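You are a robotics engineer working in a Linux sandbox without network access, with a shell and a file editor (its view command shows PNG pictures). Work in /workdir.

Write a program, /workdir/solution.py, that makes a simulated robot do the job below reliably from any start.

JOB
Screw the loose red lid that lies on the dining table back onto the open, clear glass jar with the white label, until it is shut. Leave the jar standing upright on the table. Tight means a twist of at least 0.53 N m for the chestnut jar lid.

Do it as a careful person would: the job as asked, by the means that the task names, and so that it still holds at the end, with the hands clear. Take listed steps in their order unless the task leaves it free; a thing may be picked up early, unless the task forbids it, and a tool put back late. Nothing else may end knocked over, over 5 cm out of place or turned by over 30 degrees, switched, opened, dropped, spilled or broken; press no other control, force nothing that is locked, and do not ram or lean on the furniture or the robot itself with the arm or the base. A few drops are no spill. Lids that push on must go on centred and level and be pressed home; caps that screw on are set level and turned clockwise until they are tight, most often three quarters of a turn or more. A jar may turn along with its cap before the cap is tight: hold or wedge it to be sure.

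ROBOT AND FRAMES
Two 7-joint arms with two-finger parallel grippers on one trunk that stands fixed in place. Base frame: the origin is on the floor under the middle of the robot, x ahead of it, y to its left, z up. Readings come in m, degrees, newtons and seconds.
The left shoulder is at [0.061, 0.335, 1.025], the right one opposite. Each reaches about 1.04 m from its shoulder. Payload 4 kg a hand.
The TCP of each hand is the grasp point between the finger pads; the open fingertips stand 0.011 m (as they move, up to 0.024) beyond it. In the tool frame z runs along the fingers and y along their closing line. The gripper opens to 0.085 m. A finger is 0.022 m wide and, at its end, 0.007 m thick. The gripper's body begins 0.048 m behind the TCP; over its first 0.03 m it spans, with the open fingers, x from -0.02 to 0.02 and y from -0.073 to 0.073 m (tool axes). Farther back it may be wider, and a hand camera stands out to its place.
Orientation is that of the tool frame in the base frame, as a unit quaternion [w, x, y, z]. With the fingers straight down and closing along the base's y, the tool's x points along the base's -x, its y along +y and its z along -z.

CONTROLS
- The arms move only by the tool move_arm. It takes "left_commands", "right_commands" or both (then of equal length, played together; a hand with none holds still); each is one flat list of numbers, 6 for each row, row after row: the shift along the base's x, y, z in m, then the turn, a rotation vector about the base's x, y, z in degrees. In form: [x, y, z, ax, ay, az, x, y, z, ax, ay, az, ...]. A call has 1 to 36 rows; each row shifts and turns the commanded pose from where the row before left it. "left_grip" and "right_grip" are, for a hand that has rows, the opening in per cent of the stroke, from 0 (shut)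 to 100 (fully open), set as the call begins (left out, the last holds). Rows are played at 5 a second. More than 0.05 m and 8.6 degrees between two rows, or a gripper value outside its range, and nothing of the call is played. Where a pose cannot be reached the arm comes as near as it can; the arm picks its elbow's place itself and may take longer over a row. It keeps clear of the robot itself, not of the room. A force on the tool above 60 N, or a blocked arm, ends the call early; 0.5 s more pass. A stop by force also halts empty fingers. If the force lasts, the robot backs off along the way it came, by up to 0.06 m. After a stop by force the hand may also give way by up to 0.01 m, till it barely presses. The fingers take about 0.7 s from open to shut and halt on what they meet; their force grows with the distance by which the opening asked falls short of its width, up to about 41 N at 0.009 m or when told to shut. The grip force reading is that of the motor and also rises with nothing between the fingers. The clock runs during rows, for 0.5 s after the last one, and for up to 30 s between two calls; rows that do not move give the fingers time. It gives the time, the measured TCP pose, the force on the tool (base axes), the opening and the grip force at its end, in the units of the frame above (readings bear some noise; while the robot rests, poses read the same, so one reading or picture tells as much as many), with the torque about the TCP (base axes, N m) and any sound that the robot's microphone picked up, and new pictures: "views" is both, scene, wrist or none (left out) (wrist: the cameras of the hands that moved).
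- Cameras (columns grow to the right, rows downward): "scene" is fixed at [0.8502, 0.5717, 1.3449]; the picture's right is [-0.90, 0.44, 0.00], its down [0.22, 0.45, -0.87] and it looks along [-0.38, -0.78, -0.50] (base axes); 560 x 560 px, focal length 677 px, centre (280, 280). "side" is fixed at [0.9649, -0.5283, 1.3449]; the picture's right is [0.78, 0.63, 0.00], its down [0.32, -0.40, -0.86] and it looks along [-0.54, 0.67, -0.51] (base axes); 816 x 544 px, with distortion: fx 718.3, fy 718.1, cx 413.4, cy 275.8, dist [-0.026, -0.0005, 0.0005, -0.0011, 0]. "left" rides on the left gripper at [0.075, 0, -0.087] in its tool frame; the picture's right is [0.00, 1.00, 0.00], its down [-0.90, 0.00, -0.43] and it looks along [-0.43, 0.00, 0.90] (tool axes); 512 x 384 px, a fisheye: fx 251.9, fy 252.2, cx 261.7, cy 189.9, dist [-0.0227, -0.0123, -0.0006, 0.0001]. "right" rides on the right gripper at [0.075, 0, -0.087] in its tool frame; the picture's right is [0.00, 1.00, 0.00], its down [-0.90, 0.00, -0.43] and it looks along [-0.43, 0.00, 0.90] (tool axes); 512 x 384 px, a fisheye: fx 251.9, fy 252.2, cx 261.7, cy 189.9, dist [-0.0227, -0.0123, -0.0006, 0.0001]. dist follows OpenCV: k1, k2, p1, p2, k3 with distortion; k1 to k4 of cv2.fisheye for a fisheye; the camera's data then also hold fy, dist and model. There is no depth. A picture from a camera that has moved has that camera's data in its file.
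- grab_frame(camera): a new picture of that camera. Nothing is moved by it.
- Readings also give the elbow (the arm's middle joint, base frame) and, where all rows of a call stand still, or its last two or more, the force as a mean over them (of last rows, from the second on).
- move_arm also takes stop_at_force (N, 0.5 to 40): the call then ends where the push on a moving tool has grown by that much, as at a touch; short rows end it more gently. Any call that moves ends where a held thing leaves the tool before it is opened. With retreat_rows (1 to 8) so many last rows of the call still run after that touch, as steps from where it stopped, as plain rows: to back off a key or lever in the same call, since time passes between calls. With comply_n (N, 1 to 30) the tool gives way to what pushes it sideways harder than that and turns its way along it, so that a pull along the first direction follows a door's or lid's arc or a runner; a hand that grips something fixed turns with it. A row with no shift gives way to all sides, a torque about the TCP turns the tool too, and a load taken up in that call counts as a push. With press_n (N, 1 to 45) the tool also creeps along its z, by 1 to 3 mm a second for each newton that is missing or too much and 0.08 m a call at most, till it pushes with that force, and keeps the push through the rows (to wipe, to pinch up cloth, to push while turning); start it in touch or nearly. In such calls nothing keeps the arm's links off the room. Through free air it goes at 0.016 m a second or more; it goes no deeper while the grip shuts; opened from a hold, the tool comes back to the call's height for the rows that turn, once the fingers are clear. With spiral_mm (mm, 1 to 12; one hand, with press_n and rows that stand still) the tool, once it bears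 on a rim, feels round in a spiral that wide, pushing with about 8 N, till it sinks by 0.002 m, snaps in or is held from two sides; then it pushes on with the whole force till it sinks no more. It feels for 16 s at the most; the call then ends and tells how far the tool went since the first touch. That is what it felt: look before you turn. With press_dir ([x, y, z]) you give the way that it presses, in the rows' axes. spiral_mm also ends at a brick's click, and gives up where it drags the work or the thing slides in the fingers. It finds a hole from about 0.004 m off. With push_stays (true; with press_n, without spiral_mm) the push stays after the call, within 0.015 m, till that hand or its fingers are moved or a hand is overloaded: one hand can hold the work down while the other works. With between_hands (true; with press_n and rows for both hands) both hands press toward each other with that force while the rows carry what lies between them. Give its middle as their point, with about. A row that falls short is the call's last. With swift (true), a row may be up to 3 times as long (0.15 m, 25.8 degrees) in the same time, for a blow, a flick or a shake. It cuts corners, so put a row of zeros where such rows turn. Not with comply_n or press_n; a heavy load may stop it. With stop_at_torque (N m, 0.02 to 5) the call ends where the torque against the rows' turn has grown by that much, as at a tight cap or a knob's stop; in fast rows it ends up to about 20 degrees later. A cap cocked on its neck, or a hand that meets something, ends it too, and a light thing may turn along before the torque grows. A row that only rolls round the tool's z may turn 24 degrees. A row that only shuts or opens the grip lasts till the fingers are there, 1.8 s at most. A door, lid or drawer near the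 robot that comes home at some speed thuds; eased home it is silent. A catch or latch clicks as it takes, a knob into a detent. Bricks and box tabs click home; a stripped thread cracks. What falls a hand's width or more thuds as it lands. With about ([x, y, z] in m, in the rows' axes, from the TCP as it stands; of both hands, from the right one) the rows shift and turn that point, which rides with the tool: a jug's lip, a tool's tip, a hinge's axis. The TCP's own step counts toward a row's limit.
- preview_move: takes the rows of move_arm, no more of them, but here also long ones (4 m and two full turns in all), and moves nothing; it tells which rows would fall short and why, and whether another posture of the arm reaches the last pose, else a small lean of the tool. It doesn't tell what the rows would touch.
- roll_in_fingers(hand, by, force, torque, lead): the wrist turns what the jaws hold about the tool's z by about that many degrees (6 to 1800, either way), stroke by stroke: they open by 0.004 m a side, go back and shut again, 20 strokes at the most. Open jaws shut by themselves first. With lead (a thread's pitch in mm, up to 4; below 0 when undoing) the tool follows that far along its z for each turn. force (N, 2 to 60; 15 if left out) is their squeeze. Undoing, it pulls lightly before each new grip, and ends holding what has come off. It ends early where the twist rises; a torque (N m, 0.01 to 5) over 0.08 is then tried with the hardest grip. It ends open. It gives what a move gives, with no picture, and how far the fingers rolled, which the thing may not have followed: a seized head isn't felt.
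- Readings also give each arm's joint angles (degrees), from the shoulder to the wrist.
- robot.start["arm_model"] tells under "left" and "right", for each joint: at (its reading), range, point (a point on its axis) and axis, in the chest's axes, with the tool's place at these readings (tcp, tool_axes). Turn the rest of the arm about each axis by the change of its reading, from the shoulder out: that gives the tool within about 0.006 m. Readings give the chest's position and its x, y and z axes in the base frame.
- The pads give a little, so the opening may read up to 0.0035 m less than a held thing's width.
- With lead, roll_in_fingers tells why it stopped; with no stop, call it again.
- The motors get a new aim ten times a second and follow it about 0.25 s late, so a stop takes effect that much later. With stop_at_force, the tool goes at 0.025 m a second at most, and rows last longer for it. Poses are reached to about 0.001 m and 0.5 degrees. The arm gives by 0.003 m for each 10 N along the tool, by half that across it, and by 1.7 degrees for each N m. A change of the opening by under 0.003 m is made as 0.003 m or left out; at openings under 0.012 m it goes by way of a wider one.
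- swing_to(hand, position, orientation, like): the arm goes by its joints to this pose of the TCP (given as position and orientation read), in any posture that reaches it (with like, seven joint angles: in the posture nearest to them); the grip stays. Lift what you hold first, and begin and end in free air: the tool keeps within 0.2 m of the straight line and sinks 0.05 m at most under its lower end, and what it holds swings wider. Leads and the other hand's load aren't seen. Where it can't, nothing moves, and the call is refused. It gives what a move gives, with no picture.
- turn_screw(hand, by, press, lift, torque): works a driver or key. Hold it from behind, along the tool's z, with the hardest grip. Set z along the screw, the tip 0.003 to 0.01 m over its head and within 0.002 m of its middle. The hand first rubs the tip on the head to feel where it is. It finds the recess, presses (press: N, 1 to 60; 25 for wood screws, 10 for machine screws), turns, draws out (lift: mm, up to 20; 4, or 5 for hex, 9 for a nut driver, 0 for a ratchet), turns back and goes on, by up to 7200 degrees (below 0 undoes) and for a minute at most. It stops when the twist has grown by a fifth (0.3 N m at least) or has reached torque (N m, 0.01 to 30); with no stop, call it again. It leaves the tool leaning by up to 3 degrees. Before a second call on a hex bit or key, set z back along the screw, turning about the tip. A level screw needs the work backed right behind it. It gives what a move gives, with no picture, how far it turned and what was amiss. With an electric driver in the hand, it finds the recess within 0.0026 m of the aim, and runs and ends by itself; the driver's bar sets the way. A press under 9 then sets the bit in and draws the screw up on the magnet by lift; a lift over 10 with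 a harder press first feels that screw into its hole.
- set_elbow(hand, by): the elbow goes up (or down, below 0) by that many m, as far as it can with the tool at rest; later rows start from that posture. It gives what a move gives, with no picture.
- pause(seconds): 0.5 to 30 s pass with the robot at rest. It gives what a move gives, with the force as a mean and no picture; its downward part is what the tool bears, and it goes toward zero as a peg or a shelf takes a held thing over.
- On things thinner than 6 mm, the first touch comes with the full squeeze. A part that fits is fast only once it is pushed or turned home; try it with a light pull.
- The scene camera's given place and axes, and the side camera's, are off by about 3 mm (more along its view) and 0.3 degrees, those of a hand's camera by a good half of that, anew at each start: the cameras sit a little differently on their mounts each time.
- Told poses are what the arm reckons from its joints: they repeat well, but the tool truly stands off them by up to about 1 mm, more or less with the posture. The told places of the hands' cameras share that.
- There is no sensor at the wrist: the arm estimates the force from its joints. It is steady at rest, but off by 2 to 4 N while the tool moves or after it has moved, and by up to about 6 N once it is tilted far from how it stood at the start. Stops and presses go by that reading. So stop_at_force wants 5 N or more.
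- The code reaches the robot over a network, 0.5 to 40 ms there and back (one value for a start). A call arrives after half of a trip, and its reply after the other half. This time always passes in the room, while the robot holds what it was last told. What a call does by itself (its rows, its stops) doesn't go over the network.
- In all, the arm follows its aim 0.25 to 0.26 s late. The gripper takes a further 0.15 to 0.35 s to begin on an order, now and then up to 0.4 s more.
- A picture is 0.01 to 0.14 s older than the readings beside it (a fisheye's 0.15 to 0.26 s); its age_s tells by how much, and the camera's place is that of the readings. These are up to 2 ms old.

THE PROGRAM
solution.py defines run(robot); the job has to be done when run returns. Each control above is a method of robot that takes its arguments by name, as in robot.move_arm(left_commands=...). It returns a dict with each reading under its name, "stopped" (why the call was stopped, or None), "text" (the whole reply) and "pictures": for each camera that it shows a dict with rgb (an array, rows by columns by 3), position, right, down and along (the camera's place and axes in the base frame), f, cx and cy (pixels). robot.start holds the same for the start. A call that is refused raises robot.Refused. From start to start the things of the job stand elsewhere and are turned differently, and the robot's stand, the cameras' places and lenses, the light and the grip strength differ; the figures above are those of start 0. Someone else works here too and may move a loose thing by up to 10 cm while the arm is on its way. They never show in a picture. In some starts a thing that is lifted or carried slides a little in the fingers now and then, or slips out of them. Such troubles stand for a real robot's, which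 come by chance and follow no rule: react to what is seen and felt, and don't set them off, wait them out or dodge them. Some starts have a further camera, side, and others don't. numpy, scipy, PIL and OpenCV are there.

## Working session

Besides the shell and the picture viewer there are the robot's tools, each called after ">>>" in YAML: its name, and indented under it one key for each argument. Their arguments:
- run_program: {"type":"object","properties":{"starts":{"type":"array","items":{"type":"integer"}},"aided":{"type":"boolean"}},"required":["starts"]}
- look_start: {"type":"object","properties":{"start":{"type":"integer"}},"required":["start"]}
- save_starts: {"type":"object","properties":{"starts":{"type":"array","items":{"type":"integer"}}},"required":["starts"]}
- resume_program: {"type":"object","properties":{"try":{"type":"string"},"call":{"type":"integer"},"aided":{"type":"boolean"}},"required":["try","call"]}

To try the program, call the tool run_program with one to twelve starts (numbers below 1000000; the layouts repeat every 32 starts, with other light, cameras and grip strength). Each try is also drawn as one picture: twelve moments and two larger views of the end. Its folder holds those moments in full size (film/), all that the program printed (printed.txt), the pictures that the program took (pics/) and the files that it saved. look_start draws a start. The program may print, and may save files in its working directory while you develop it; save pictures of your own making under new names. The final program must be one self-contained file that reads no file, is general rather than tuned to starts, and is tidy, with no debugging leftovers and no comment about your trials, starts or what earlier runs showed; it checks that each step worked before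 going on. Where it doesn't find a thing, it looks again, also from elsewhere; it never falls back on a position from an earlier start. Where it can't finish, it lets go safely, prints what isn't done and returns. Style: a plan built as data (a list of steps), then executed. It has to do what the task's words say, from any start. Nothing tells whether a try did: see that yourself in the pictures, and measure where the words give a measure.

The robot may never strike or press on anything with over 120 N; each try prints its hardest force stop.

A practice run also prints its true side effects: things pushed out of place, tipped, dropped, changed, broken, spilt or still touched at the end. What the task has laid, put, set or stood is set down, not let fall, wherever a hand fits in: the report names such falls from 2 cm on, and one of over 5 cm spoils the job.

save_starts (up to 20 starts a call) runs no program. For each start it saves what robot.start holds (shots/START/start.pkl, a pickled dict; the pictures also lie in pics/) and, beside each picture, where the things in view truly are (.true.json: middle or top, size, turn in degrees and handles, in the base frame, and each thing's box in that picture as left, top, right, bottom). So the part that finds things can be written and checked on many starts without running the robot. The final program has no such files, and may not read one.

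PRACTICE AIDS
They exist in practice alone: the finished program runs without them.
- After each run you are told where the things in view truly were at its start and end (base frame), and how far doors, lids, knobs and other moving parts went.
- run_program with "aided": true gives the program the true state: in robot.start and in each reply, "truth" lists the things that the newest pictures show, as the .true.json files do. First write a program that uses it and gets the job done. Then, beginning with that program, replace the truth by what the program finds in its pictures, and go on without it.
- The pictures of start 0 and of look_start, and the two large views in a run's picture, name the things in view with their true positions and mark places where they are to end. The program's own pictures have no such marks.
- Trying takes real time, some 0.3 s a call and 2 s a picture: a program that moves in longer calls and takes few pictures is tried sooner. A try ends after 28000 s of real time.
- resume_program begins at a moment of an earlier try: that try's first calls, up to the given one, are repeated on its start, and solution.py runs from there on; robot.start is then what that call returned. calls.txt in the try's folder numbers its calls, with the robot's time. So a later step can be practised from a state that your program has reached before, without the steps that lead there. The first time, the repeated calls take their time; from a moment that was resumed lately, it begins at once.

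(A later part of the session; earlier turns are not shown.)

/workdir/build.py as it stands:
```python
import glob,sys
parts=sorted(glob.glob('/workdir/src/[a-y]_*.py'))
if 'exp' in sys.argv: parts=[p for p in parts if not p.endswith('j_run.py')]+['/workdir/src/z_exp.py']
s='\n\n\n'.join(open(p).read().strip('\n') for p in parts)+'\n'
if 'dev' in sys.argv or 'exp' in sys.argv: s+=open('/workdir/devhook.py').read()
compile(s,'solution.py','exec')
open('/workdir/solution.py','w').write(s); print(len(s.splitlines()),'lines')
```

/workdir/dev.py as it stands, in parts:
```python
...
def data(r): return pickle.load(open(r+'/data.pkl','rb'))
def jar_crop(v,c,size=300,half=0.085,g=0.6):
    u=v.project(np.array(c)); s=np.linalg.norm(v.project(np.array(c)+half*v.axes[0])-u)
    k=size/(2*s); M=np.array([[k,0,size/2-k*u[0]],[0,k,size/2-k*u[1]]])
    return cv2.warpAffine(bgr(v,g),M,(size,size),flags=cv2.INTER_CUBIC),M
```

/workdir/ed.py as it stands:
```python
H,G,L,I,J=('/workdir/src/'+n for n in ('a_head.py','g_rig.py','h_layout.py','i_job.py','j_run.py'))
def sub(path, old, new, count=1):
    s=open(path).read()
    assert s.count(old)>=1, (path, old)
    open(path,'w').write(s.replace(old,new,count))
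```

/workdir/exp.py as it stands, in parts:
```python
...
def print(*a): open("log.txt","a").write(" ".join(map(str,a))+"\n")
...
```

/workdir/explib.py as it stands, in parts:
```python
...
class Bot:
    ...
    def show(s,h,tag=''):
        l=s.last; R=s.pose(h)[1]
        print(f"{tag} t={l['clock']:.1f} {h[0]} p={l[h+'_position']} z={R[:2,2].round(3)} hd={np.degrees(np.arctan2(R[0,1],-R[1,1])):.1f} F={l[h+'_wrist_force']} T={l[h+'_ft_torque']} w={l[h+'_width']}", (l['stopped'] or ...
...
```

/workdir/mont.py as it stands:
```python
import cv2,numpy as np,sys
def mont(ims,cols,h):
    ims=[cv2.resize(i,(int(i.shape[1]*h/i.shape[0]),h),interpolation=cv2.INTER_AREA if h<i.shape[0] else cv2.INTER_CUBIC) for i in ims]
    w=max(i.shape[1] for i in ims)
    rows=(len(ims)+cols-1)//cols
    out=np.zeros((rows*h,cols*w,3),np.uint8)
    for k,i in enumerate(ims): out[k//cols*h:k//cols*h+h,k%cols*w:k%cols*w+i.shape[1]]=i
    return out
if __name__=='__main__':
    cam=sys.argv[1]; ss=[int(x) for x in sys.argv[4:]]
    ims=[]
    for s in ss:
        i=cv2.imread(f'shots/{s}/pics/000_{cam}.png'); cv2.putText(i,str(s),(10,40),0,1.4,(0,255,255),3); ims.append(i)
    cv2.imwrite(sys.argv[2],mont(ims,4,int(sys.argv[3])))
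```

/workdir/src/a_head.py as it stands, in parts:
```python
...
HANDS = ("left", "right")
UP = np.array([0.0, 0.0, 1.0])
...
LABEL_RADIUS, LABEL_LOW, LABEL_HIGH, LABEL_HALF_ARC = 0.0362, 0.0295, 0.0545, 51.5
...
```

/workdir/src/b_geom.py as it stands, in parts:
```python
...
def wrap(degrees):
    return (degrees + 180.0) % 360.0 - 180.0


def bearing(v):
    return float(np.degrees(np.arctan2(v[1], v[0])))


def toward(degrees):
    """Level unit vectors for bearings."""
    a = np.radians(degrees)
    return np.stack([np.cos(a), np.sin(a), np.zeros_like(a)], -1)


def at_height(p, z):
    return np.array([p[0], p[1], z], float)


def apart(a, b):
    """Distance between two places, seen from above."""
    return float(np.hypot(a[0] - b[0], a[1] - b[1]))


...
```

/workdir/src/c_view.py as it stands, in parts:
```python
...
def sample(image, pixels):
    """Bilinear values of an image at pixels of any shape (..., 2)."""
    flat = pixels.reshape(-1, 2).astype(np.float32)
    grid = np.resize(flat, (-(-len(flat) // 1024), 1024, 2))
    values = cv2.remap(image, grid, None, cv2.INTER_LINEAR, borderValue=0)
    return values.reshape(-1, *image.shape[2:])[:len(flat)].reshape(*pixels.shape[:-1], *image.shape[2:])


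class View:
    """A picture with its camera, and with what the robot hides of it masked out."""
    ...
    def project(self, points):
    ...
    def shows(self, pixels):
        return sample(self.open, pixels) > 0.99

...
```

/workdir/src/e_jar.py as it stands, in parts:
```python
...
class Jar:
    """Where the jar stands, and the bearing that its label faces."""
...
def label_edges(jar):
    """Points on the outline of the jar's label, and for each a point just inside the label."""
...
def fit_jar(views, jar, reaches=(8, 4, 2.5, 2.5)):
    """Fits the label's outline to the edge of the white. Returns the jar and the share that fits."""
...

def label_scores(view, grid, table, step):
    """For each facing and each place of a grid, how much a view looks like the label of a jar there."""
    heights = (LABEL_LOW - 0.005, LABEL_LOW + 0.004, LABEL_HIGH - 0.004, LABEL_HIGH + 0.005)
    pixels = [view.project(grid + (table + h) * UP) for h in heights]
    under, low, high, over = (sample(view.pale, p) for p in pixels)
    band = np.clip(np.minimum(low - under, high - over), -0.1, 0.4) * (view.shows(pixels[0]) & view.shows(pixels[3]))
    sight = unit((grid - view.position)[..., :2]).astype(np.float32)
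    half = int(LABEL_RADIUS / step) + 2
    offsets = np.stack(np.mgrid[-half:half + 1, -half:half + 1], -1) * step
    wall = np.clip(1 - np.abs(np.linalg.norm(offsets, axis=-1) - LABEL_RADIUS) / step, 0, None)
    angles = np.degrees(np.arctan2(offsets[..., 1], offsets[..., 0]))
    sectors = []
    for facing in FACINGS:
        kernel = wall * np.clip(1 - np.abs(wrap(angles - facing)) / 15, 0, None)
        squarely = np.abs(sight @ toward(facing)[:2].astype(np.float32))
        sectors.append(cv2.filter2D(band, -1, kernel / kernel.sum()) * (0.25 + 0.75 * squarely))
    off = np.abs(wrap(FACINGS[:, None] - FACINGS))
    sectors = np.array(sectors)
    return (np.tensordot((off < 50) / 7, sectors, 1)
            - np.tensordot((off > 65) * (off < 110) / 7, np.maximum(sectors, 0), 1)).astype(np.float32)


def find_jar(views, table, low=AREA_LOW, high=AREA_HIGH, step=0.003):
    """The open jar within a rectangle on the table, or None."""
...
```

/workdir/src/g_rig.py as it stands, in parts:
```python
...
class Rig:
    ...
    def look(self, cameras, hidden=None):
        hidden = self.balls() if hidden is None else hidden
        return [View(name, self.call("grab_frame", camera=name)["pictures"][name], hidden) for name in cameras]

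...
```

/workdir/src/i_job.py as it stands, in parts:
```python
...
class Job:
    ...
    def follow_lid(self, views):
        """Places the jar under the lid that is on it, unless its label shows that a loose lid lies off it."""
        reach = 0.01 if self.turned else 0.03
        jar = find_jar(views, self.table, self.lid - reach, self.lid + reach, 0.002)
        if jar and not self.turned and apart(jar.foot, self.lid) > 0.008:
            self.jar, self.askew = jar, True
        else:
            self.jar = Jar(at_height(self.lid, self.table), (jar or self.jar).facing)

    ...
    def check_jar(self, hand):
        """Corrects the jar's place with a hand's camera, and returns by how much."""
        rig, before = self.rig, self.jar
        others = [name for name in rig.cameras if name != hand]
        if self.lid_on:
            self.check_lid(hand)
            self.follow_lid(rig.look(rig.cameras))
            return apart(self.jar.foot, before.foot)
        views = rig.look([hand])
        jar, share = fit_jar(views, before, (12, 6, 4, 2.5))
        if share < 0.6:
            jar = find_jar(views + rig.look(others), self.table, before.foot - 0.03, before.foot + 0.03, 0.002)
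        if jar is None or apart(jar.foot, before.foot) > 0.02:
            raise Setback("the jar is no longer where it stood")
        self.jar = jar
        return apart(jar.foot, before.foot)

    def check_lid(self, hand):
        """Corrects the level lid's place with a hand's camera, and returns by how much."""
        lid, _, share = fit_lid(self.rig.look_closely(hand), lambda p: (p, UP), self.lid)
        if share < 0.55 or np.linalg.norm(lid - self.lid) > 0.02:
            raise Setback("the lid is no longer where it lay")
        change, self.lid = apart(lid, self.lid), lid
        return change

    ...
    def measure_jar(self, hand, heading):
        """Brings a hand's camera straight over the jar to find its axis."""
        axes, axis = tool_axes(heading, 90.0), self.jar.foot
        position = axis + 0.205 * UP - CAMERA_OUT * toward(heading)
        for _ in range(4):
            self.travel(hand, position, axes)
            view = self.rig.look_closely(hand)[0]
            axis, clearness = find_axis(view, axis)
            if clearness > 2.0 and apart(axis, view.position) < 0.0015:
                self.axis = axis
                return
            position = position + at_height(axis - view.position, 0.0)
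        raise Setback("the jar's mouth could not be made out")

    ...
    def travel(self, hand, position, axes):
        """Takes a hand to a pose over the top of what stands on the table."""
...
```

View /tmp/a.png

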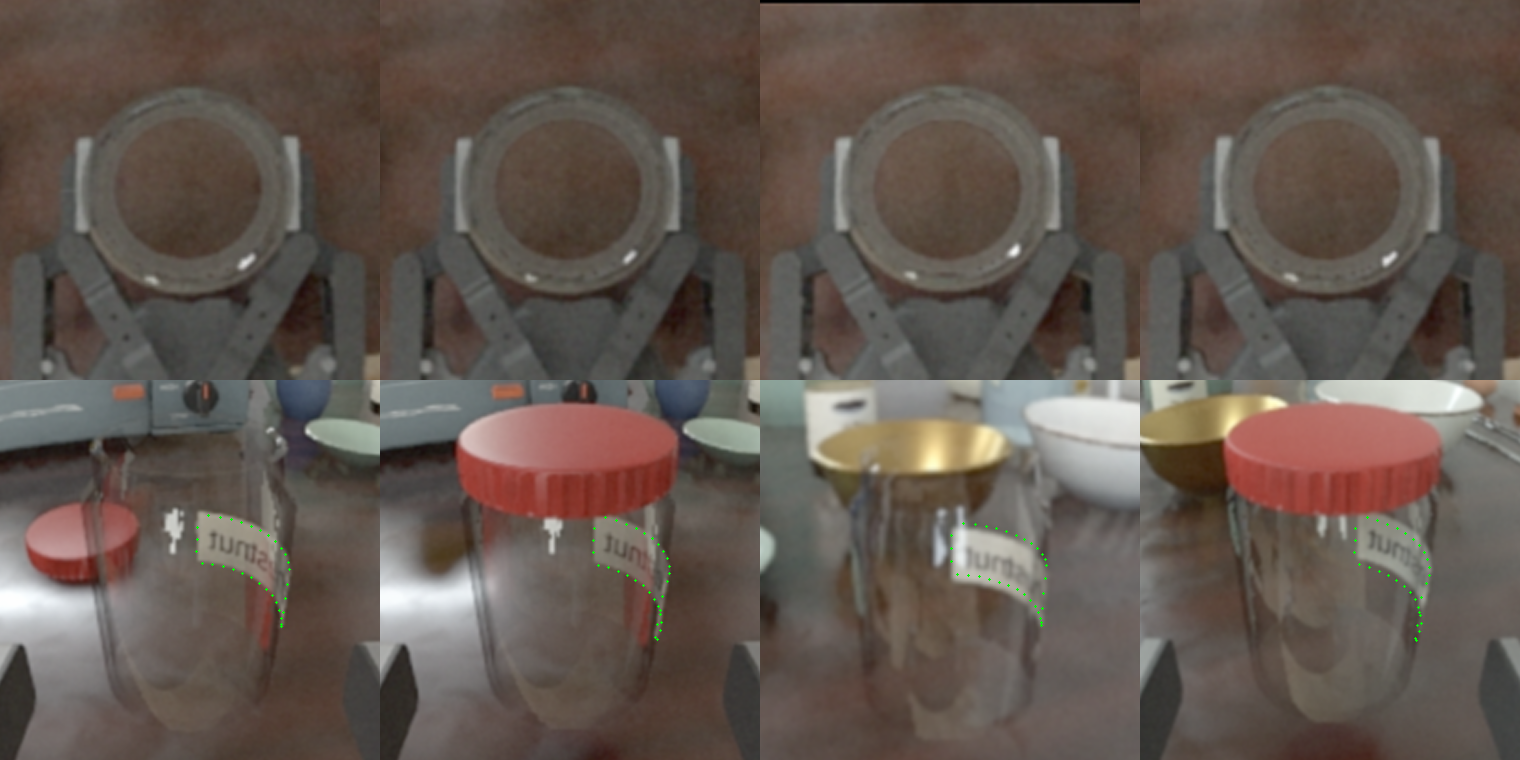

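```bash
cd /workdir && cat > t15.py <<'E'
exec(open('dev.py').read())
import time
rng=np.random.default_rng(0)
def multi(views,jar,turns=(0,-12,12,-24,24)):
    fits=[fit_jar(views,Jar(jar.foot,jar.facing+t),r) for t in turns for r in ((12,6,4,2.5),(5,3,2.5))]
    return max(fits,key=lambda f:f[1])
res=[];false=[]
t0=time.time()
for r in sorted(glob.glob('runs/01[3-9]_start*')):
    if not os.path.exists(r+'/data.pkl') or r.endswith('016_start36'): continue
    last=None
    for d in data(r):
        if d['tag']=='check_jar' and d['cam'] in HANDS and 'chestnut jar' in d['truth']:
            t=d['truth']['chestnut jar']; c=np.array(t['centre'])
            if np.linalg.norm(d['poses'][d['cam']][0]-c)>0.16: continue
            on=d['truth'].get('chestnut jar lid',{'centre':[0,0,0]})['centre'][2]>0.83
            v=View(d['cam'],d['pic'],d['balls'])
            jar=Jar(at_height(c,0.7497),wrap(t['yaw']+180))
            g=Jar(jar.foot+toward(rng.uniform(0,360))*rng.uniform(0.0,0.008),jar.facing+rng.uniform(-18,18))
            a,sa=fit_jar([v],g,(12,6,4,2.5)); b,sb=multi([v],g)
            res.append((on,sa,apart(a.foot,jar.foot)*1e3,abs(wrap(a.facing-jar.facing)),sb,apart(b.foot,jar.foot)*1e3,abs(wrap(b.facing-jar.facing))))
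            if res[-1][6]>7 or sb<0.62: print(r[5:],d['n'],np.round(res[-1],2))
            g=Jar(jar.foot+toward(rng.uniform(0,360))*rng.uniform(0.04,0.09),jar.facing+rng.uniform(-18,18))
            b,sb=multi([v],g)
            if apart(b.foot,g.foot)<0.02: false.append(sb)
res=np.array(res); print(len(res),time.time()-t0)
for on in (0,1): print(np.percentile(res[res[:,0]==on,1:],[0,5,50,90,97,100],axis=0))
print(np.sort(false)[-8:])
E
python3 t15.py
```

```text
013_start55 38 [ 0.    0.91  2.21 11.66  0.91  2.21 11.66]
013_start62 27 [ 0.    0.89  3.23  4.87  0.91  2.26 19.94]
013_start62 29 [ 0.    0.88  0.95  2.35  0.93  0.73 12.59]
014_start62 27 [ 0.    0.88  2.39  4.37  0.92  1.48 19.89]
014_start62 29 [ 0.    0.86  1.37  3.32  0.92  1.14 18.17]
014_start62 89 [ 0.    0.91  2.53  4.15  0.92  1.14 20.44]
015_start62 27 [ 0.    0.88  2.59  4.68  0.91  2.07 19.41]
018_start16 30 [ 0.    0.94  0.39  1.19  0.94  0.45 17.07]
018_start16 39 [0.   0.61 1.87 0.47 0.61 1.87 0.47]
018_start4 27 [0.   0.59 5.65 0.3  0.6  5.66 0.18]
019_start2 67 [ 0.    0.78  3.3   5.89  0.81  3.69 12.42]
019_start2 147 [ 1.    0.75  2.77  6.16  0.82  3.77 10.86]
019_start2 166 [1.   0.83 4.41 0.33 0.89 4.52 8.07]
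019_start22 33 [0.   0.6  2.19 0.18 0.61 2.19 0.23]
019_start22 130 [ 1.    0.6   2.01  0.27  0.63  3.14 11.82]
019_start22 136 [ 1.    0.67  2.44  1.08  0.71  3.73 11.28]
019_start23 157 [ 1.    0.7   4.8   8.32  0.81  4.73 16.13]
181 10.166965007781982
[[ 0.5625  0.1478  0.0151  0.6034  0.1478  0.0013]
 [ 0.6526  0.4287  0.1313  0.683   0.4495  0.0785]
 [ 0.8906  2.3921  1.1103  0.9464  2.2114  0.7407]
 [ 1.      4.8739 11.5378  1.      4.6938  3.2107]
 [ 1.      5.6523 22.3434  1.      5.6546 18.1452]
 [ 1.      6.7641 26.21    1.      6.7641 20.4366]]
[[ 0.6     0.5282  0.0685  0.6271  0.5282  0.1315]
 [ 0.6742  0.7285  0.1929  0.6897  0.7285  0.1929]
 [ 0.8583  2.8194  1.1441  0.8644  3.0984  1.0772]
 [ 0.9138  4.8463  8.7921  1.      4.6738  5.2189]
 [ 1.      5.1369 22.957   1.      4.9425 11.6318]
 [ 1.      5.259  28.4929  1.      5.1065 16.1321]]
[0.4915 0.5    0.5254 0.5333 0.5345 0.5424 0.5763 0.6833]
```

```bash
cd /workdir && python3 - <<'E'
exec(open('/workdir/ed.py').read())
Ej='/workdir/src/e_jar.py'
sub(Ej,'''def label_scores(''','''def refit_jar(views, jar):
    """The best of the fits that start from the jar's place and from facings near its own."""
    fits = [fit_jar(views, Jar(jar.foot, jar.facing + turn), reaches)
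            for turn in (0, -12, 12, -24, 24) for reaches in ((12, 6, 4, 2.5), (5, 3, 2.5))]
    return max(fits, key=lambda fit: fit[1] - 0.003 * abs(wrap(fit[0].facing - jar.facing)))


def label_scores(''')
sub(I,'''        reach = 0.01 if self.turned else 0.03
        jar = find_jar(views, self.table, self.lid - reach, self.lid + reach, 0.002)
        if jar and not self.turned and apart(jar.foot, self.lid) > 0.008:
''','''        jar, share = refit_jar(views, Jar(at_height(self.lid, self.table), self.jar.facing))
        if share < 0.6 or apart(jar.foot, self.lid) > 0.01:
            reach = 0.01 if self.turned else 0.03
            jar = find_jar(views, self.table, self.lid - reach, self.lid + reach, 0.002)
        if jar and not self.turned and apart(jar.foot, self.lid) > 0.008:
''')
sub(I,'''        others = [name for name in rig.cameras if name != hand]
        if self.lid_on:
            self.check_lid(hand)
            self.follow_lid(rig.look(rig.cameras))
            return apart(self.jar.foot, before.foot)
        views = rig.look([hand])
        jar, share = fit_jar(views, before, (12, 6, 4, 2.5))
        if share < 0.6:
            jar = find_jar(views + rig.look(others), self.table, before.foot - 0.03, before.foot + 0.03, 0.002)
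''','''        views = rig.look([hand])
        if self.lid_on:
            self.check_lid(hand)
            self.follow_lid(views)
            return apart(self.jar.foot, before.foot)
        jar, share = refit_jar(views, before)
        if share < 0.6:
            views += rig.look([name for name in rig.cameras if name != hand])
            jar = find_jar(views, self.table, before.foot - 0.03, before.foot + 0.03, 0.002)
''')
sub(I,'''        for _ in range(4):
            self.travel(hand, position, axes)''','''        for _ in range(6):
            self.travel(hand, position, axes)''')
sub(I,'apart(axis, view.position) < 0.0015','apart(axis, view.position) < 0.003')
E
python3 build.py dev
```

```text
1263 lines
```

>>> run_program:
  starts: [19,25,26,27,28,29,30,31,3,15,21,32]
  aided: true

```text
start 19: the program ran to its end; ended at 225 s after 139 calls; force stops 0; side effects: none; picture: runs/020_start19/film.png
truly, at the start (base frame, m): chestnut jar middle [0.933, -0.094, 0.8], turned 143.0 degrees
truly, at the end (base frame, m): chestnut jar middle [0.934, -0.094, 0.8], turned 142.0 degrees
truly, parts that move: cartridge lock lever slides from 0 (shut) to 24 (open) mm: 0 at the start, 0 to 0 on the way, 0 at the end; table stove knob turns from 0 (shut) to 140 (open) degrees: 0 at the start, 0 to 0 on the way, 0 at the end; cartridge cover turns from 0 (shut) to 110 (open) degrees: -0 at the start, -0 to -0 on the way, -0 at the end
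Done: the lid is tight and the jar stands in its place.

start 25: the program ran to its end; ended at 215 s after 131 calls; force stops 0; side effects: none; picture: runs/020_start25/film.png
truly, at the start (base frame, m): chestnut jar middle [0.883, -0.254, 0.8], turned -45.0 degrees; chestnut jar lid middle [0.742, 0.036, 0.757], turned -45.0 degrees
truly, at the end (base frame, m): chestnut jar middle [0.884, -0.251, 0.8], turned -45.0 degrees; chestnut jar lid middle [0.884, -0.251, 0.846], turned 44.0 degrees
truly, parts that move: cartridge lock lever slides from 0 (shut) to 24 (open) mm: 0 at the start, 0 to 0 on the way, 0 at the end; table stove knob turns from 0 (shut) to 140 (open) degrees: 0 at the start, 0 to 0 on the way, 0 at the end; cartridge cover turns from 0 (shut) to 110 (open) degrees: -0 at the start, -0 to -0 on the way, -0 at the end
Done: the lid is tight and the jar stands in its place.

start 26: the program ran to its end; ended at 207 s after 129 calls; force stops 0; side effects: none; picture: runs/020_start26/film.png
truly, at the start (base frame, m): chestnut jar middle [0.854, -0.193, 0.8], turned 48.0 degrees; chestnut jar lid middle [0.672, 0.036, 0.757], turned -45.0 degrees
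truly, at the end (base frame, m): chestnut jar middle [0.856, -0.194, 0.8], turned 46.0 degrees; chestnut jar lid middle [0.856, -0.194, 0.846], turned 35.0 degrees; cartridge lock lever middle [0.816, 0.218, 0.808], slid to 0.0 (shut 0.0, open 0.024)
truly, parts that move: cartridge lock lever slides from 0 (shut) to 24 (open) mm: 0 at the start, 0 to 0 on the way, 0 at the end; table stove knob turns from 0 (shut) to 140 (open) degrees: 0 at the start, 0 to 0 on the way, 0 at the end; cartridge cover turns from 0 (shut) to 110 (open) degrees: -0 at the start, -0 to -0 on the way, -0 at the end
Done: the lid is tight and the jar stands in its place.

start 27: the program ran to its end; ended at 229 s after 145 calls; force stops 0; side effects: none; picture: runs/020_start27/film.png
truly, at the start (base frame, m): chestnut jar middle [0.924, -0.088, 0.8], turned 40.0 degrees; chestnut jar lid middle [0.672, 0.106, 0.757], turned -45.0 degrees
truly, at the end (base frame, m): chestnut jar middle [0.929, -0.085, 0.8], turned 39.0 degrees; cartridge lock lever middle [0.816, 0.289, 0.808], slid to 0.0 (shut 0.0, open 0.024)
truly, parts that move: cartridge lock lever slides from 0 (shut) to 24 (open) mm: 0 at the start, 0 to 0 on the way, 0 at the end; table stove knob turns from 0 (shut) to 140 (open) degrees: 0 at the start, 0 to 0 on the way, 0 at the end; cartridge cover turns from 0 (shut) to 110 (open) degrees: -0 at the start, -0 to -0 on the way, -0 at the end
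Done: the lid is tight and the jar stands in its place.

start 28: the program ran to its end; ended at 208 s after 143 calls; force stops 0; side effects: none; picture: runs/020_start28/film.png
truly, at the start (base frame, m): chestnut jar middle [0.889, -0.112, 0.8], turned -83.0 degrees; chestnut jar lid middle [0.742, 0.106, 0.757], turned -45.0 degrees
truly, at the end (base frame, m): chestnut jar middle [0.886, -0.109, 0.8], turned -80.0 degrees; chestnut jar lid middle [0.886, -0.109, 0.846], turned 32.0 degrees
truly, parts that move: cartridge lock lever slides from 0 (shut) to 24 (open) mm: 0 at the start, 0 to 0 on the way, 0 at the end; table stove knob turns from 0 (shut) to 140 (open) degrees: 0 at the start, 0 to 0 on the way, 0 at the end; cartridge cover turns from 0 (shut) to 110 (open) degrees: -0 at the start, -0 to -0 on the way, -0 at the end
Done: the lid is tight and the jar stands in its place.

start 29: the program ran to its end; ended at 216 s after 137 calls; force stops 0; side effects: none; picture: runs/020_start29/film.png
truly, at the start (base frame, m): chestnut jar middle [0.824, 0.044, 0.8], turned -93.0 degrees; chestnut jar lid middle [0.707, 0.071, 0.757], turned -45.0 degrees
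truly, at the end (base frame, m): chestnut jar middle [0.823, 0.045, 0.8], turned -90.0 degrees; chestnut jar lid middle [0.823, 0.045, 0.846], turned 51.0 degrees
truly, parts that move: cartridge lock lever slides from 0 (shut) to 24 (open) mm: 0 at the start, 0 to 0 on the way, 0 at the end; table stove knob turns from 0 (shut) to 140 (open) degrees: 0 at the start, 0 to 0 on the way, 0 at the end; cartridge cover turns from 0 (shut) to 110 (open) degrees: -0 at the start, -0 to -0 on the way, -0 at the end
Done: the lid is tight and the jar stands in its place.

start 30: the program ran to its end; ended at 231 s after 148 calls; force stops 0; side effects: none; picture: runs/020_start30/film.png
truly, at the start (base frame, m): chestnut jar middle [0.616, -0.35, 0.8], turned -64.0 degrees; chestnut jar lid middle [0.55, 0.05, 0.757], turned -90.0 degrees; cartridge lock lever middle [0.781, 0.077, 0.808], slid to 0.0 (shut 0.0, open 0.024); table stove knob middle [0.786, 0.01, 0.798], turned to 0.0 degrees (shut 0.0, open 140.0); side dish middle [0.74, -0.13, 0.762], turned -90.0 degrees; soup bowl middle [0.76, -0.44, 0.781], turned -90.0 degrees; noodle pot middle [0.93, 0.177, 0.902], turned -90.0 degrees
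truly, at the end (base frame, m): chestnut jar middle [0.616, -0.347, 0.8], turned -62.0 degrees; chestnut jar lid middle [0.616, -0.347, 0.846], turned -108.0 degrees; soup bowl middle [0.76, -0.44, 0.781], turned -90.0 degrees; brass bowl middle [0.77, -0.28, 0.778], turned -90.0 degrees; side dish middle [0.74, -0.13, 0.762], turned -90.0 degrees; lid middle [0.89, -0.27, 0.893], turned -90.0 degrees
truly, parts that move: cartridge lock lever slides from 0 (shut) to 24 (open) mm: 0 at the start, 0 to 0 on the way, 0 at the end; table stove knob turns from 0 (shut) to 140 (open) degrees: 0 at the start, 0 to 0 on the way, 0 at the end; cartridge cover turns from 0 (shut) to 110 (open) degrees: -0 at the start, -0 to -0 on the way, -0 at the end
Done: the lid is tight and the jar stands in its place.

start 31: the program ran to its end; ended at 224 s after 139 calls; force stops 0; side effects: none; picture: runs/020_start31/film.png
truly, at the start (base frame, m): chestnut jar middle [0.943, -0.087, 0.8], turned 64.0 degrees
truly, at the end (base frame, m): chestnut jar middle [0.942, -0.089, 0.8], turned 62.0 degrees
truly, parts that move: cartridge lock lever slides from 0 (shut) to 24 (open) mm: 0 at the start, 0 to 0 on the way, 0 at the end; table stove knob turns from 0 (shut) to 140 (open) degrees: 0 at the start, 0 to 0 on the way, 0 at the end; cartridge cover turns from 0 (shut) to 110 (open) degrees: -0 at the start, -0 to -0 on the way, -0 at the end
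Done: the lid is tight and the jar stands in its place.

start 3: the program ran to its end; ended at 219 s after 142 calls; force stops 0; side effects: none; picture: runs/020_start3/film.png
truly, at the start (base frame, m): chestnut jar middle [0.974, -0.065, 0.8], turned -178.0 degrees
truly, at the end (base frame, m): chestnut jar middle [0.97, -0.065, 0.8], turned -177.0 degrees
truly, parts that move: cartridge lock lever slides from 0 (shut) to 24 (open) mm: 0 at the start, 0 to 0 on the way, 0 at the end; table stove knob turns from 0 (shut) to 140 (open) degrees: 0 at the start, 0 to 0 on the way, 0 at the end; cartridge cover turns from 0 (shut) to 110 (open) degrees: -0 at the start, -0 to -0 on the way, -0 at the end
Done: the lid is tight and the jar stands in its place.

start 15: the program ran to its end; ended at 211 s after 133 calls; force stops 0; side effects: none; picture: runs/020_start15/film.png
truly, at the start (base frame, m): chestnut jar middle [0.818, -0.078, 0.8], turned -2.0 degrees; chestnut jar lid middle [0.742, 0.106, 0.757], turned -45.0 degrees
truly, at the end (base frame, m): chestnut jar middle [0.816, -0.078, 0.8], turned -2.0 degrees; chestnut jar lid middle [0.816, -0.078, 0.846], turned 37.0 degrees
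truly, parts that move: cartridge lock lever slides from 0 (shut) to 24 (open) mm: 0 at the start, 0 to 0 on the way, 0 at the end; table stove knob turns from 0 (shut) to 140 (open) degrees: 0 at the start, 0 to 0 on the way, 0 at the end; cartridge cover turns from 0 (shut) to 110 (open) degrees: -0 at the start, -0 to -0 on the way, -0 at the end
Done: the lid is tight and the jar stands in its place.

start 21: the program ran to its end; ended at 218 s after 139 calls; force stops 0; side effects: none; picture: runs/020_start21/film.png
truly, at the start (base frame, m): chestnut jar middle [0.89, -0.159, 0.8], turned -150.0 degrees; chestnut jar lid middle [0.742, 0.106, 0.757], turned -45.0 degrees
truly, at the end (base frame, m): chestnut jar middle [0.888, -0.162, 0.8], turned -147.0 degrees; chestnut jar lid middle [0.888, -0.162, 0.846], turned 26.0 degrees
truly, parts that move: cartridge lock lever slides from 0 (shut) to 24 (open) mm: 0 at the start, 0 to 0 on the way, 0 at the end; table stove knob turns from 0 (shut) to 140 (open) degrees: 0 at the start, 0 to 0 on the way, 0 at the end; cartridge cover turns from 0 (shut) to 110 (open) degrees: -0 at the start, -0 to -0 on the way, -0 at the end
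Done: the lid is tight and the jar stands in its place.

start 32: the program ran to its end; ended at 251 s after 167 calls; force stops 0; side effects: none; picture: runs/020_start32/film.png
truly, at the start (base frame, m): chestnut jar middle [0.765, -0.018, 0.8], turned -121.0 degrees; chestnut jar lid middle [0.707, 0.071, 0.757], turned -45.0 degrees
truly, at the end (base frame, m): chestnut jar middle [0.763, -0.018, 0.8], turned -98.0 degrees; chestnut jar lid middle [0.763, -0.018, 0.846], turned 60.0 degrees
truly, parts that move: cartridge lock lever slides from 0 (shut) to 24 (open) mm: 0 at the start, 0 to 0 on the way, 0 at the end; table stove knob turns from 0 (shut) to 140 (open) degrees: 0 at the start, 0 to 0 on the way, 0 at the end; cartridge cover turns from 0 (shut) to 110 (open) degrees: -0 at the start, -0 to -0 on the way, -0 at the end
Done: the lid is tight and the jar stands in its place.
```

```bash
cd /workdir && cp -r src src_bak020; python3 sm.py 020; for s in 32; do grep -E -B1 "^(= check_jar|== home|> move_jar)" runs/020_start$s/log.txt | grep -E "^(= check_jar|>|  #)" | sed -E 's/.*(jar \[[^]]*\] y-?[0-9]+ t[0-9]+).*/   T \1/; s/lid.*//; s/np.float64//g' | cut -c1-170 | paste - - | cut -c1-200; done
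```

```text
15 tab0.7499 mv sits T 0.0994 off[-0.0003 -0.0002  c0.0998 0.09 0.05 0.10 1.08 h0.0972 t267.3 mv home d2mm -1°
19 tab0.7498 mv sits T 0.1005 off[-0.0003 -0.0001  c0.1001 0.05 0.14 -0.04 1.15 h0.0973 t274.6 mv home d1mm 0°
21 tab0.7495 mv sits T 0.0995 off[-0.0002 -0.0001  c0.0999 0.04 0.04 0.02 1.36 h0.0965 t274.3 mv home d2mm 3°
25 tab0.7497 mv sits T 0.0993 off[-0. 0.0004 0.097 c0.0995 -0.10 0.23 0.09 1.02 h0.0966 t263.1 mv home d2mm -1°
26 tab0.7497 mv sits T 0.0994 off[ 0.0001 -0.0001  c0.0997 0.08 0.18 0.14 1.03 h0.0971 t267.6 mv home d1mm -1°
27 tab0.7499 mv sits T 0.0992 off[ 0. -0.0003 0.09 c0.0993 0.03 -0.08 0.00 1.45 h0.0955 t274.4 mv home d5mm -1°
28 tab0.7496 mv sits T 0.0997 off[-0.0005 0.0002 0 c0.1001 -0.08 0.00 -0.09 1.07 h0.0975 t267.0 mv home d3mm 1°
29 tab0.7499 mv sits T 0.0993 off[-0.0004 -0.0004  c0.0997 0.18 0.14 -0.02 1.11 h0.0972 t273.5 mv home d1mm 1°
3 tab0.7496 mv sits T 0.0995 off[-0.0006 -0.001 0 c0.0994 0.03 0.06 0.14 1.04 h0.0966 t273.0 mv home d5mm -1°
30 tab0.7499 sits T 0.1000 off[-0. -0.0001 0.09 c0.1003 0.10 0.06 0.14 1.04 h0.0971 t300.9 mv home d4mm 1°
31 tab0.7501 mv sits T 0.0989 off[-0. 0.0002 0.096 c0.0994 -0.06 0.15 -0.07 1.08 h0.0957 t272.6 mv home d2mm -1°
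32 tab0.7499 mv sits T 0.0997 off[ 0.0003 -0.0005  c0.0994 0.12 0.08 0.07 1.34 h0.0969 t288.0 mv mv home d2mm 23°
   T jar [0.765, -0.018, 0.8] y-121 t0	= check_jar 0.0022301503207836004 jar [ 0.7656 -0.0159  0.7499] 60 
   T jar [0.765, -0.018, 0.8] y-121 t0	= check_jar 0.0008243860772039495 jar [ 0.7654 -0.0167  0.7499] 61 
   T jar [0.765, -0.017, 0.8] y-121 t0	> move_jar right [0.685  0.055  0.7475] 31.950879051932674
   T jar [0.685, 0.055, 0.8] y-113 t0	= check_jar 0.0025678881207656487 jar [0.6853 0.0576 0.7499] 67 
= check_jar 0.003218695830559393 jar [0.6859 0.0607 0.7499] 53 	= check_jar 0.0016404295612145042 jar [0.6871 0.0596 0.7499] 47 
   T jar [0.684, 0.058, 0.8] y-126 t0	> move_jar right [ 0.7654 -0.0167  0.7499] 24.285634220560066
= check_jar 0.0010630180432836488 jar [ 0.7656 -0.0156  0.7499] 41 	= check_jar 0.0011387518793816455 jar [ 0.7664 -0.0164  0.7499] 62 
   T jar [0.763, -0.017, 0.8] y-118 t0	> move_jar right [ 0.7654 -0.0167  0.7499] 24.285634220560066
= check_jar 0.0022246258226001005 jar [ 0.7653 -0.0144  0.7499] 82 	
```

```bash
cd /workdir && cat > t16.py <<'E'
exec(open('dev.py').read())
row=[]
cases=[('020_start32',-5),('020_start32',-3),('020_start32',-1),('019_start23',-3),('015_start62',0),('018_start16',0),('019_start2',3),('019_start22',-4)]
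for r,k in cases:
    D=[d for d in data('runs/'+r) if d['tag']=='check_jar' and d['cam'] in HANDS and np.linalg.norm(d['poses'][d['cam']][0]-d['truth']['chestnut jar']['centre'])<0.16]
    d=D[k]; v=View(d['cam'],d['pic'],d['balls']); t=d['truth']['chestnut jar']; c=np.array(t['centre'])
    im,M=jar_crop(v,c,380,0.065); jar=Jar(at_height(c,.75),t['yaw']+180)
    j,s=fit_jar([v],jar,(5,3,2.5))
    for u in v.project(label_edges(j)[0])[::2]: cv2.circle(im,tuple(np.round(M@[*u,1]).astype(int).tolist()),1,(0,255,0),-1)
    row.append(im)
    print(r,[(round(wrap(f.facing-jar.facing)),round(s,2)) for f,s in (fit_jar([v],Jar(jar.foot,jar.facing+t),(5,3,2.5)) for t in (-24,-12,0,12,24))])
cv2.imwrite('/tmp/a.png',np.vstack([np.hstack(row[:4]),np.hstack(row[4:])]))
E
python3 t16.py
```

```text
020_start32 [(-33, np.float64(0.44)), (-10, np.float64(0.59)), (0, np.float64(0.61)), (0, np.float64(0.61)), (22, np.float64(0.55))]
020_start32 [(-20, np.float64(0.69)), (-20, np.float64(0.69)), (1, np.float64(0.66)), (1, np.float64(0.67)), (18, np.float64(0.67))]
020_start32 [(-45, np.float64(0.64)), (-17, np.float64(0.61)), (0, np.float64(0.79)), (0, np.float64(0.79)), (24, np.float64(0.5))]
019_start23 [(-8, np.float64(0.72)), (-8, np.float64(0.72)), (10, np.float64(0.8)), (22, np.float64(0.79)), (35, np.float64(0.69))]
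015_start62 [(-19, np.float64(0.91)), (-14, np.float64(0.93)), (4, np.float64(0.88)), (4, np.float64(0.88)), (27, np.float64(0.73))]
018_start16 [(-19, np.float64(0.78)), (-19, np.float64(0.78)), (2, np.float64(0.95)), (2, np.float64(0.95)), (17, np.float64(0.94))]
019_start2 [(-20, np.float64(0.87)), (-20, np.float64(0.87)), (0, np.float64(0.88)), (0, np.float64(0.88)), (0, np.float64(0.89))]
019_start22 [(-20, np.float64(0.59)), (-14, np.float64(0.61)), (-1, np.float64(0.78)), (20, np.float64(0.59)), (22, np.float64(0.75))]
```

View /tmp/a.png

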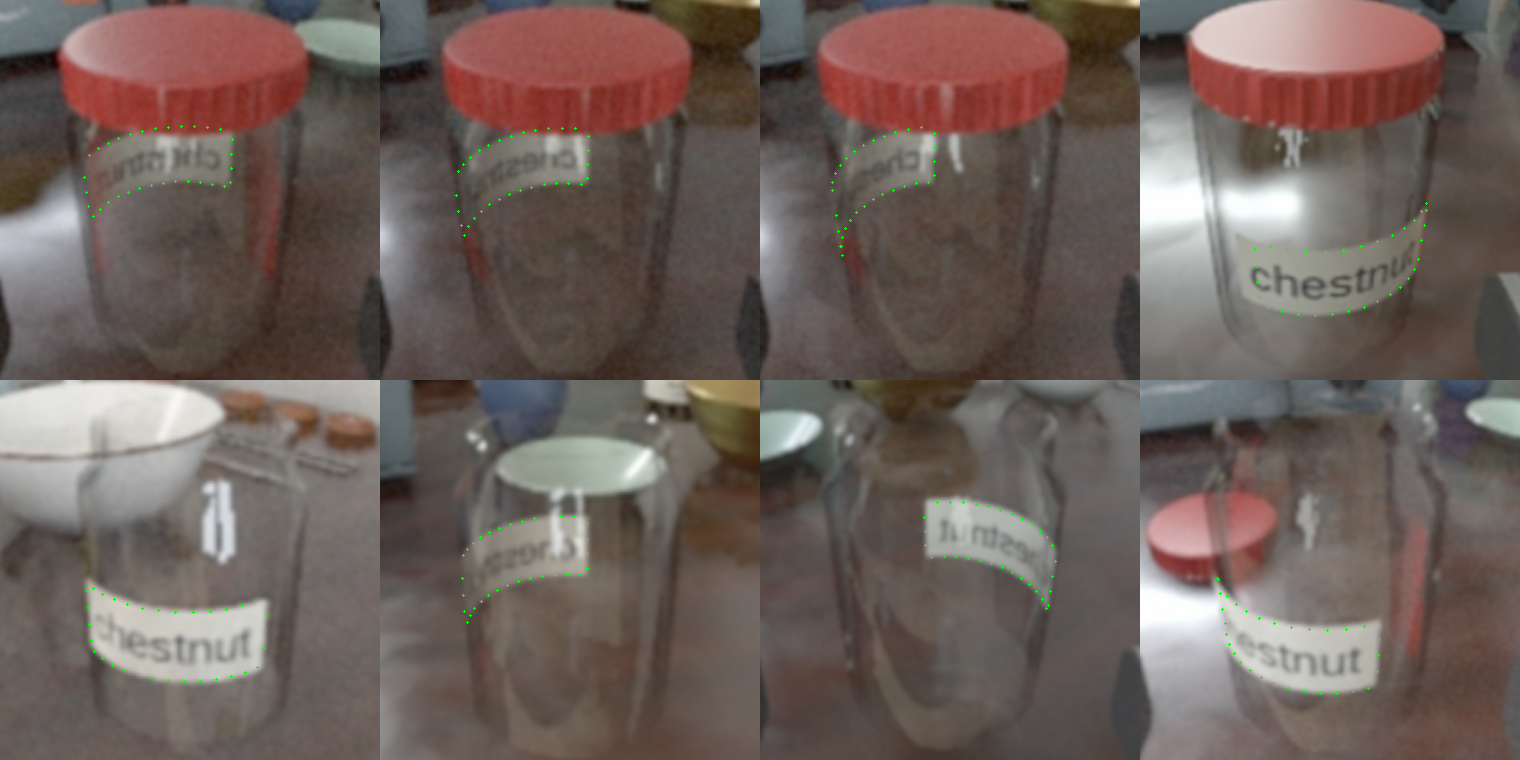

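```bash
cd /workdir && cat > t17.py <<'E'
exec(open('dev.py').read())
rng=np.random.default_rng(0)
def label_facing(views, jar, cap=0.16, d=0.002, sq=0.3, pen=0.0):
    turns = np.arange(-90.0, 91.0)
    outward = toward(jar.facing + turns)
    wall, evidence = jar.foot + LABEL_RADIUS * outward, 0.0
    for view in views:
        squarely = sq + np.abs(outward @ toward(bearing(jar.foot - view.position)))
        for edge, inward in ((LABEL_LOW, d), (LABEL_HIGH, -d)):
            inside, outside = (view.project(wall + (edge + h) * UP) for h in (inward, -inward))
            contrast = np.clip(sample(view.pale, inside) - sample(view.pale, outside), 0, cap) / cap
            evidence = evidence + (contrast - 0.5) * squarely * view.shows(inside) * view.shows(outside)
    span = int(LABEL_HALF_ARC)
    totals = np.convolve(evidence, np.ones(2 * span + 1), "valid")
    t = turns[span:-span]
    return t[np.argmax(totals - pen*np.abs(t))]
C=[]
for r in sorted(glob.glob('runs/0[12][0-9]_start*')):
    if not os.path.exists(r+'/data.pkl') or r.endswith('016_start36') or r<'runs/013': continue
    for d in data(r):
        if d['tag']=='check_jar' and d['cam'] in HANDS and 'chestnut jar' in d['truth']:
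            t=d['truth']['chestnut jar']; c=np.array(t['centre'])
            if np.linalg.norm(d['poses'][d['cam']][0]-c)>0.16: continue
            v=View(d['cam'],d['pic'],d['balls'])
            jar=Jar(at_height(c,0.7497),wrap(t['yaw']+180))
            g=Jar(jar.foot+toward(rng.uniform(0,360))*rng.uniform(0.0,0.006),jar.facing+rng.uniform(-18,18))
            b,sb=refit_jar([v],g); C.append((r[5:],d['n'],v,jar,g,b,sb))
print(len(C),'refit',np.percentile([abs(wrap(b.facing-j.facing)) for *_,j,g,b,s in C],[50,90,95,98,100]))
for kw in [{},dict(cap=.1),dict(cap=.25),dict(cap=.2,pen=.1),dict(cap=.2,pen=.2),dict(cap=.2,d=.0015,pen=.1),dict(cap=.2,d=.003,pen=.1),dict(cap=.2,sq=0,pen=.1),dict(cap=.2,sq=1,pen=.1)]:
    e=[wrap(g.facing+label_facing([v],Jar(b.foot,g.facing),**kw)-j.facing) for r,n,v,j,g,b,s in C]
    print(kw,np.percentile(np.abs(e),[50,90,95,98,100]),[(C[i][0],C[i][1]) for i in np.argsort(-np.abs(e))[:3]])
E
python3 t17.py
```

```text
262 refit [ 0.9417  4.5109 10.8905 13.6968 20.4106]
{} [ 1.3774  4.9954  8.0932 14.0728 44.4765] [('020_start29', 124), ('020_start32', 142), ('018_start10', 38)]
{'cap': 0.1} [ 1.7979  9.1042 20.2554 27.1482 45.3276] [('019_start20', 173), ('020_start29', 124), ('020_start32', 163)]
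{'cap': 0.25} [ 1.1577  3.4453  4.6051  9.512  43.4765] [('020_start29', 124), ('020_start32', 142), ('019_start20', 191)]
{'cap': 0.2, 'pen': 0.1} [ 1.2023  3.4742  4.7697  7.9612 43.4765] [('020_start29', 124), ('019_start20', 191), ('019_start10', 35)]
{'cap': 0.2, 'pen': 0.2} [ 1.2023  3.5126  5.1186 10.1655 17.4765] [('020_start29', 124), ('019_start10', 43), ('019_start20', 191)]
{'cap': 0.2, 'd': 0.0015, 'pen': 0.1} [ 1.0995  3.0219  3.7711  5.0659 17.4765] [('020_start29', 124), ('019_start20', 191), ('018_start10', 29)]
{'cap': 0.2, 'd': 0.003, 'pen': 0.1} [ 1.3505  5.2826  9.4355 16.1479 43.4769] [('020_start32', 163), ('020_start29', 124), ('020_start32', 151)]
{'cap': 0.2, 'sq': 0, 'pen': 0.1} [ 1.2984  4.4182  8.0407 11.7777 43.4765] [('020_start29', 124), ('019_start10', 43), ('018_start10', 38)]
{'cap': 0.2, 'sq': 1, 'pen': 0.1} [ 1.1718  3.4297  5.1205  7.3956 44.4765] [('020_start29', 124), ('019_start20', 191), ('018_start4', 38)]
```

```bash
cd /workdir && python3 - <<'E'
exec(open('/workdir/ed.py').read())
Ej='/workdir/src/e_jar.py'
s=open(Ej).read()
a=s.index('def refit_jar('); b=s.index('def label_scores(')
s=s[:a]+'''def label_facing(views, jar):
    """The facing, near the jar's own, at which the label spans the stretch of wall where its long edges show."""
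    turns, span = np.arange(-90.0, 91.0), int(LABEL_HALF_ARC)
    outward = toward(jar.facing + turns)
    wall, evidence = jar.foot + LABEL_RADIUS * outward, 0.0
    for view in views:
        squarely = 0.3 + np.abs(outward @ toward(bearing(jar.foot - view.position)))
        for edge, inward in ((LABEL_LOW, 0.0015), (LABEL_HIGH, -0.0015)):
            inside, outside = (view.project(wall + (edge + h) * UP) for h in (inward, -inward))
            contrast = np.clip(sample(view.pale, inside) - sample(view.pale, outside), 0.0, 0.2) / 0.2
            evidence = evidence + (contrast - 0.5) * squarely * (view.shows(inside) & view.shows(outside))
    totals, turns = np.convolve(evidence, np.ones(2 * span + 1), "valid"), turns[span:-span]
    return wrap(jar.facing + turns[np.argmax(totals - 0.15 * np.abs(turns))])


def refit_jar(views, jar):
    """The best of the fits that start from the jar's place and from facings near its own, and its share."""
    fits = [fit_jar(views, Jar(jar.foot, jar.facing + turn), reaches)
            for turn in (0, -12, 12, -24, 24) for reaches in ((12, 6, 4, 2.5), (5, 3, 2.5))]
    best, share = max(fits, key=lambda fit: fit[1])
    return Jar(best.foot, label_facing(views, Jar(best.foot, jar.facing))), share


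'''+s[b:]
open(Ej,'w').write(s)
E
python3 t17.py | head -1; python3 build.py; echo "no-aside starts:"; for r in runs/01[6-9]_start* runs/020_start*; do [ -f $r/log.txt ] && ! grep -q "> put_lid_aside" $r/log.txt && echo -n "${r##*start} "; done; echo; grep -nE "truth|open\(|pickle|log\(" solution.py | grep -v "np.log"
```

```text
262 refit [ 95.5  144.   162.   176.56 180.  ]
1216 lines
no-aside starts:
20 
```

>>> run_program:
  starts: [1001,1002,1003,1004]

```text
start 1001: the program ran to its end; ended at 242 s after 158 calls; force stops 0; side effects: none; picture: runs/021_start1001/film.png
truly, at the start (base frame, m): chestnut jar middle [0.962, -0.25, 0.8], turned 67.0 degrees; chestnut jar lid middle [0.707, 0.071, 0.757], turned -45.0 degrees
truly, at the end (base frame, m): chestnut jar middle [0.909, -0.174, 0.8], turned 75.0 degrees; chestnut jar lid middle [0.909, -0.174, 0.846], turned 28.0 degrees
truly, parts that move: cartridge lock lever slides from 0 (shut) to 24 (open) mm: 0 at the start, 0 to 0 on the way, 0 at the end; table stove knob turns from 0 (shut) to 140 (open) degrees: 0 at the start, 0 to 0 on the way, 0 at the end; cartridge cover turns from 0 (shut) to 110 (open) degrees: -0 at the start, -0 to -0 on the way, -0 at the end
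Setback - take the jar: the jar is no longer where it stood
Done: the lid is tight and the jar stands in its place.

start 1002: the program ran to its end; ended at 229 s after 145 calls; force stops 0; side effects: none; picture: runs/021_start1002/film.png
truly, at the start (base frame, m): chestnut jar middle [0.904, -0.048, 0.8], turned 146.0 degrees; chestnut jar lid middle [0.672, 0.106, 0.757], turned -45.0 degrees
truly, at the end (base frame, m): chestnut jar middle [0.901, -0.048, 0.8], turned 145.0 degrees; chestnut jar lid middle [0.901, -0.048, 0.846], turned -7.0 degrees; cartridge lock lever middle [0.816, 0.289, 0.808], slid to 0.0 (shut 0.0, open 0.024)
truly, parts that move: cartridge lock lever slides from 0 (shut) to 24 (open) mm: 0 at the start, 0 to 0 on the way, 0 at the end; table stove knob turns from 0 (shut) to 140 (open) degrees: 0 at the start, 0 to 0 on the way, 0 at the end; cartridge cover turns from 0 (shut) to 110 (open) degrees: -0 at the start, -0 to -0 on the way, -0 at the end
Done: the lid is tight and the jar stands in its place.

start 1003: the program ran to its end; ended at 232 s after 158 calls; force stops 0; side effects: none; picture: runs/021_start1003/film.png
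truly, at the start (base frame, m): chestnut jar middle [0.492, -0.528, 0.8], turned 141.0 degrees; chestnut jar lid middle [0.5, -0.4, 0.757], turned -90.0 degrees; cartridge lock lever middle [0.731, -0.373, 0.808], slid to 0.0 (shut 0.0, open 0.024); noodle pot middle [0.88, -0.273, 0.902], turned -90.0 degrees; side dish middle [0.69, -0.58, 0.762], turned -90.0 degrees; table stove knob middle [0.735, -0.44, 0.798], turned to 0.0 degrees (shut 0.0, open 140.0)
truly, at the end (base frame, m): chestnut jar middle [0.434, -0.603, 0.8], turned 133.0 degrees; chestnut jar lid middle [0.434, -0.603, 0.846], turned -60.0 degrees; side dish middle [0.69, -0.58, 0.762], turned -90.0 degrees; table stove knob middle [0.735, -0.44, 0.798], turned to 0.0 degrees (shut 0.0, open 140.0); brass bowl middle [0.72, -0.73, 0.778], turned -90.0 degrees; cartridge lock lever middle [0.731, -0.373, 0.808], slid to 0.0 (shut 0.0, open 0.024)
truly, parts that move: cartridge lock lever slides from 0 (shut) to 24 (open) mm: 0 at the start, 0 to 0 on the way, 0 at the end; table stove knob turns from 0 (shut) to 140 (open) degrees: 0 at the start, 0 to 0 on the way, 0 at the end; cartridge cover turns from 0 (shut) to 110 (open) degrees: -0 at the start, -0 to -0 on the way, -0 at the end
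Setback - hold the jar: the jar is no longer where it stood
Setback - hold the jar: the left hand fell short of its aim
Done: the lid is tight and the jar stands in its place.

start 1004: the program ran to its end; ended at 223 s after 141 calls; force stops 0; side effects: none; picture: runs/021_start1004/film.png
truly, at the start (base frame, m): chestnut jar middle [0.917, -0.13, 0.8], turned 166.0 degrees
truly, at the end (base frame, m): chestnut jar middle [0.916, -0.128, 0.8], turned 169.0 degrees; chestnut jar lid middle [0.916, -0.128, 0.846], turned 27.0 degrees
truly, parts that move: cartridge lock lever slides from 0 (shut) to 24 (open) mm: 0 at the start, 0 to 0 on the way, 0 at the end; table stove knob turns from 0 (shut) to 140 (open) degrees: 0 at the start, 0 to 0 on the way, 0 at the end; cartridge cover turns from 0 (shut) to 110 (open) degrees: -0 at the start, -0 to -0 on the way, -0 at the end
Done: the lid is tight and the jar stands in its place.
```

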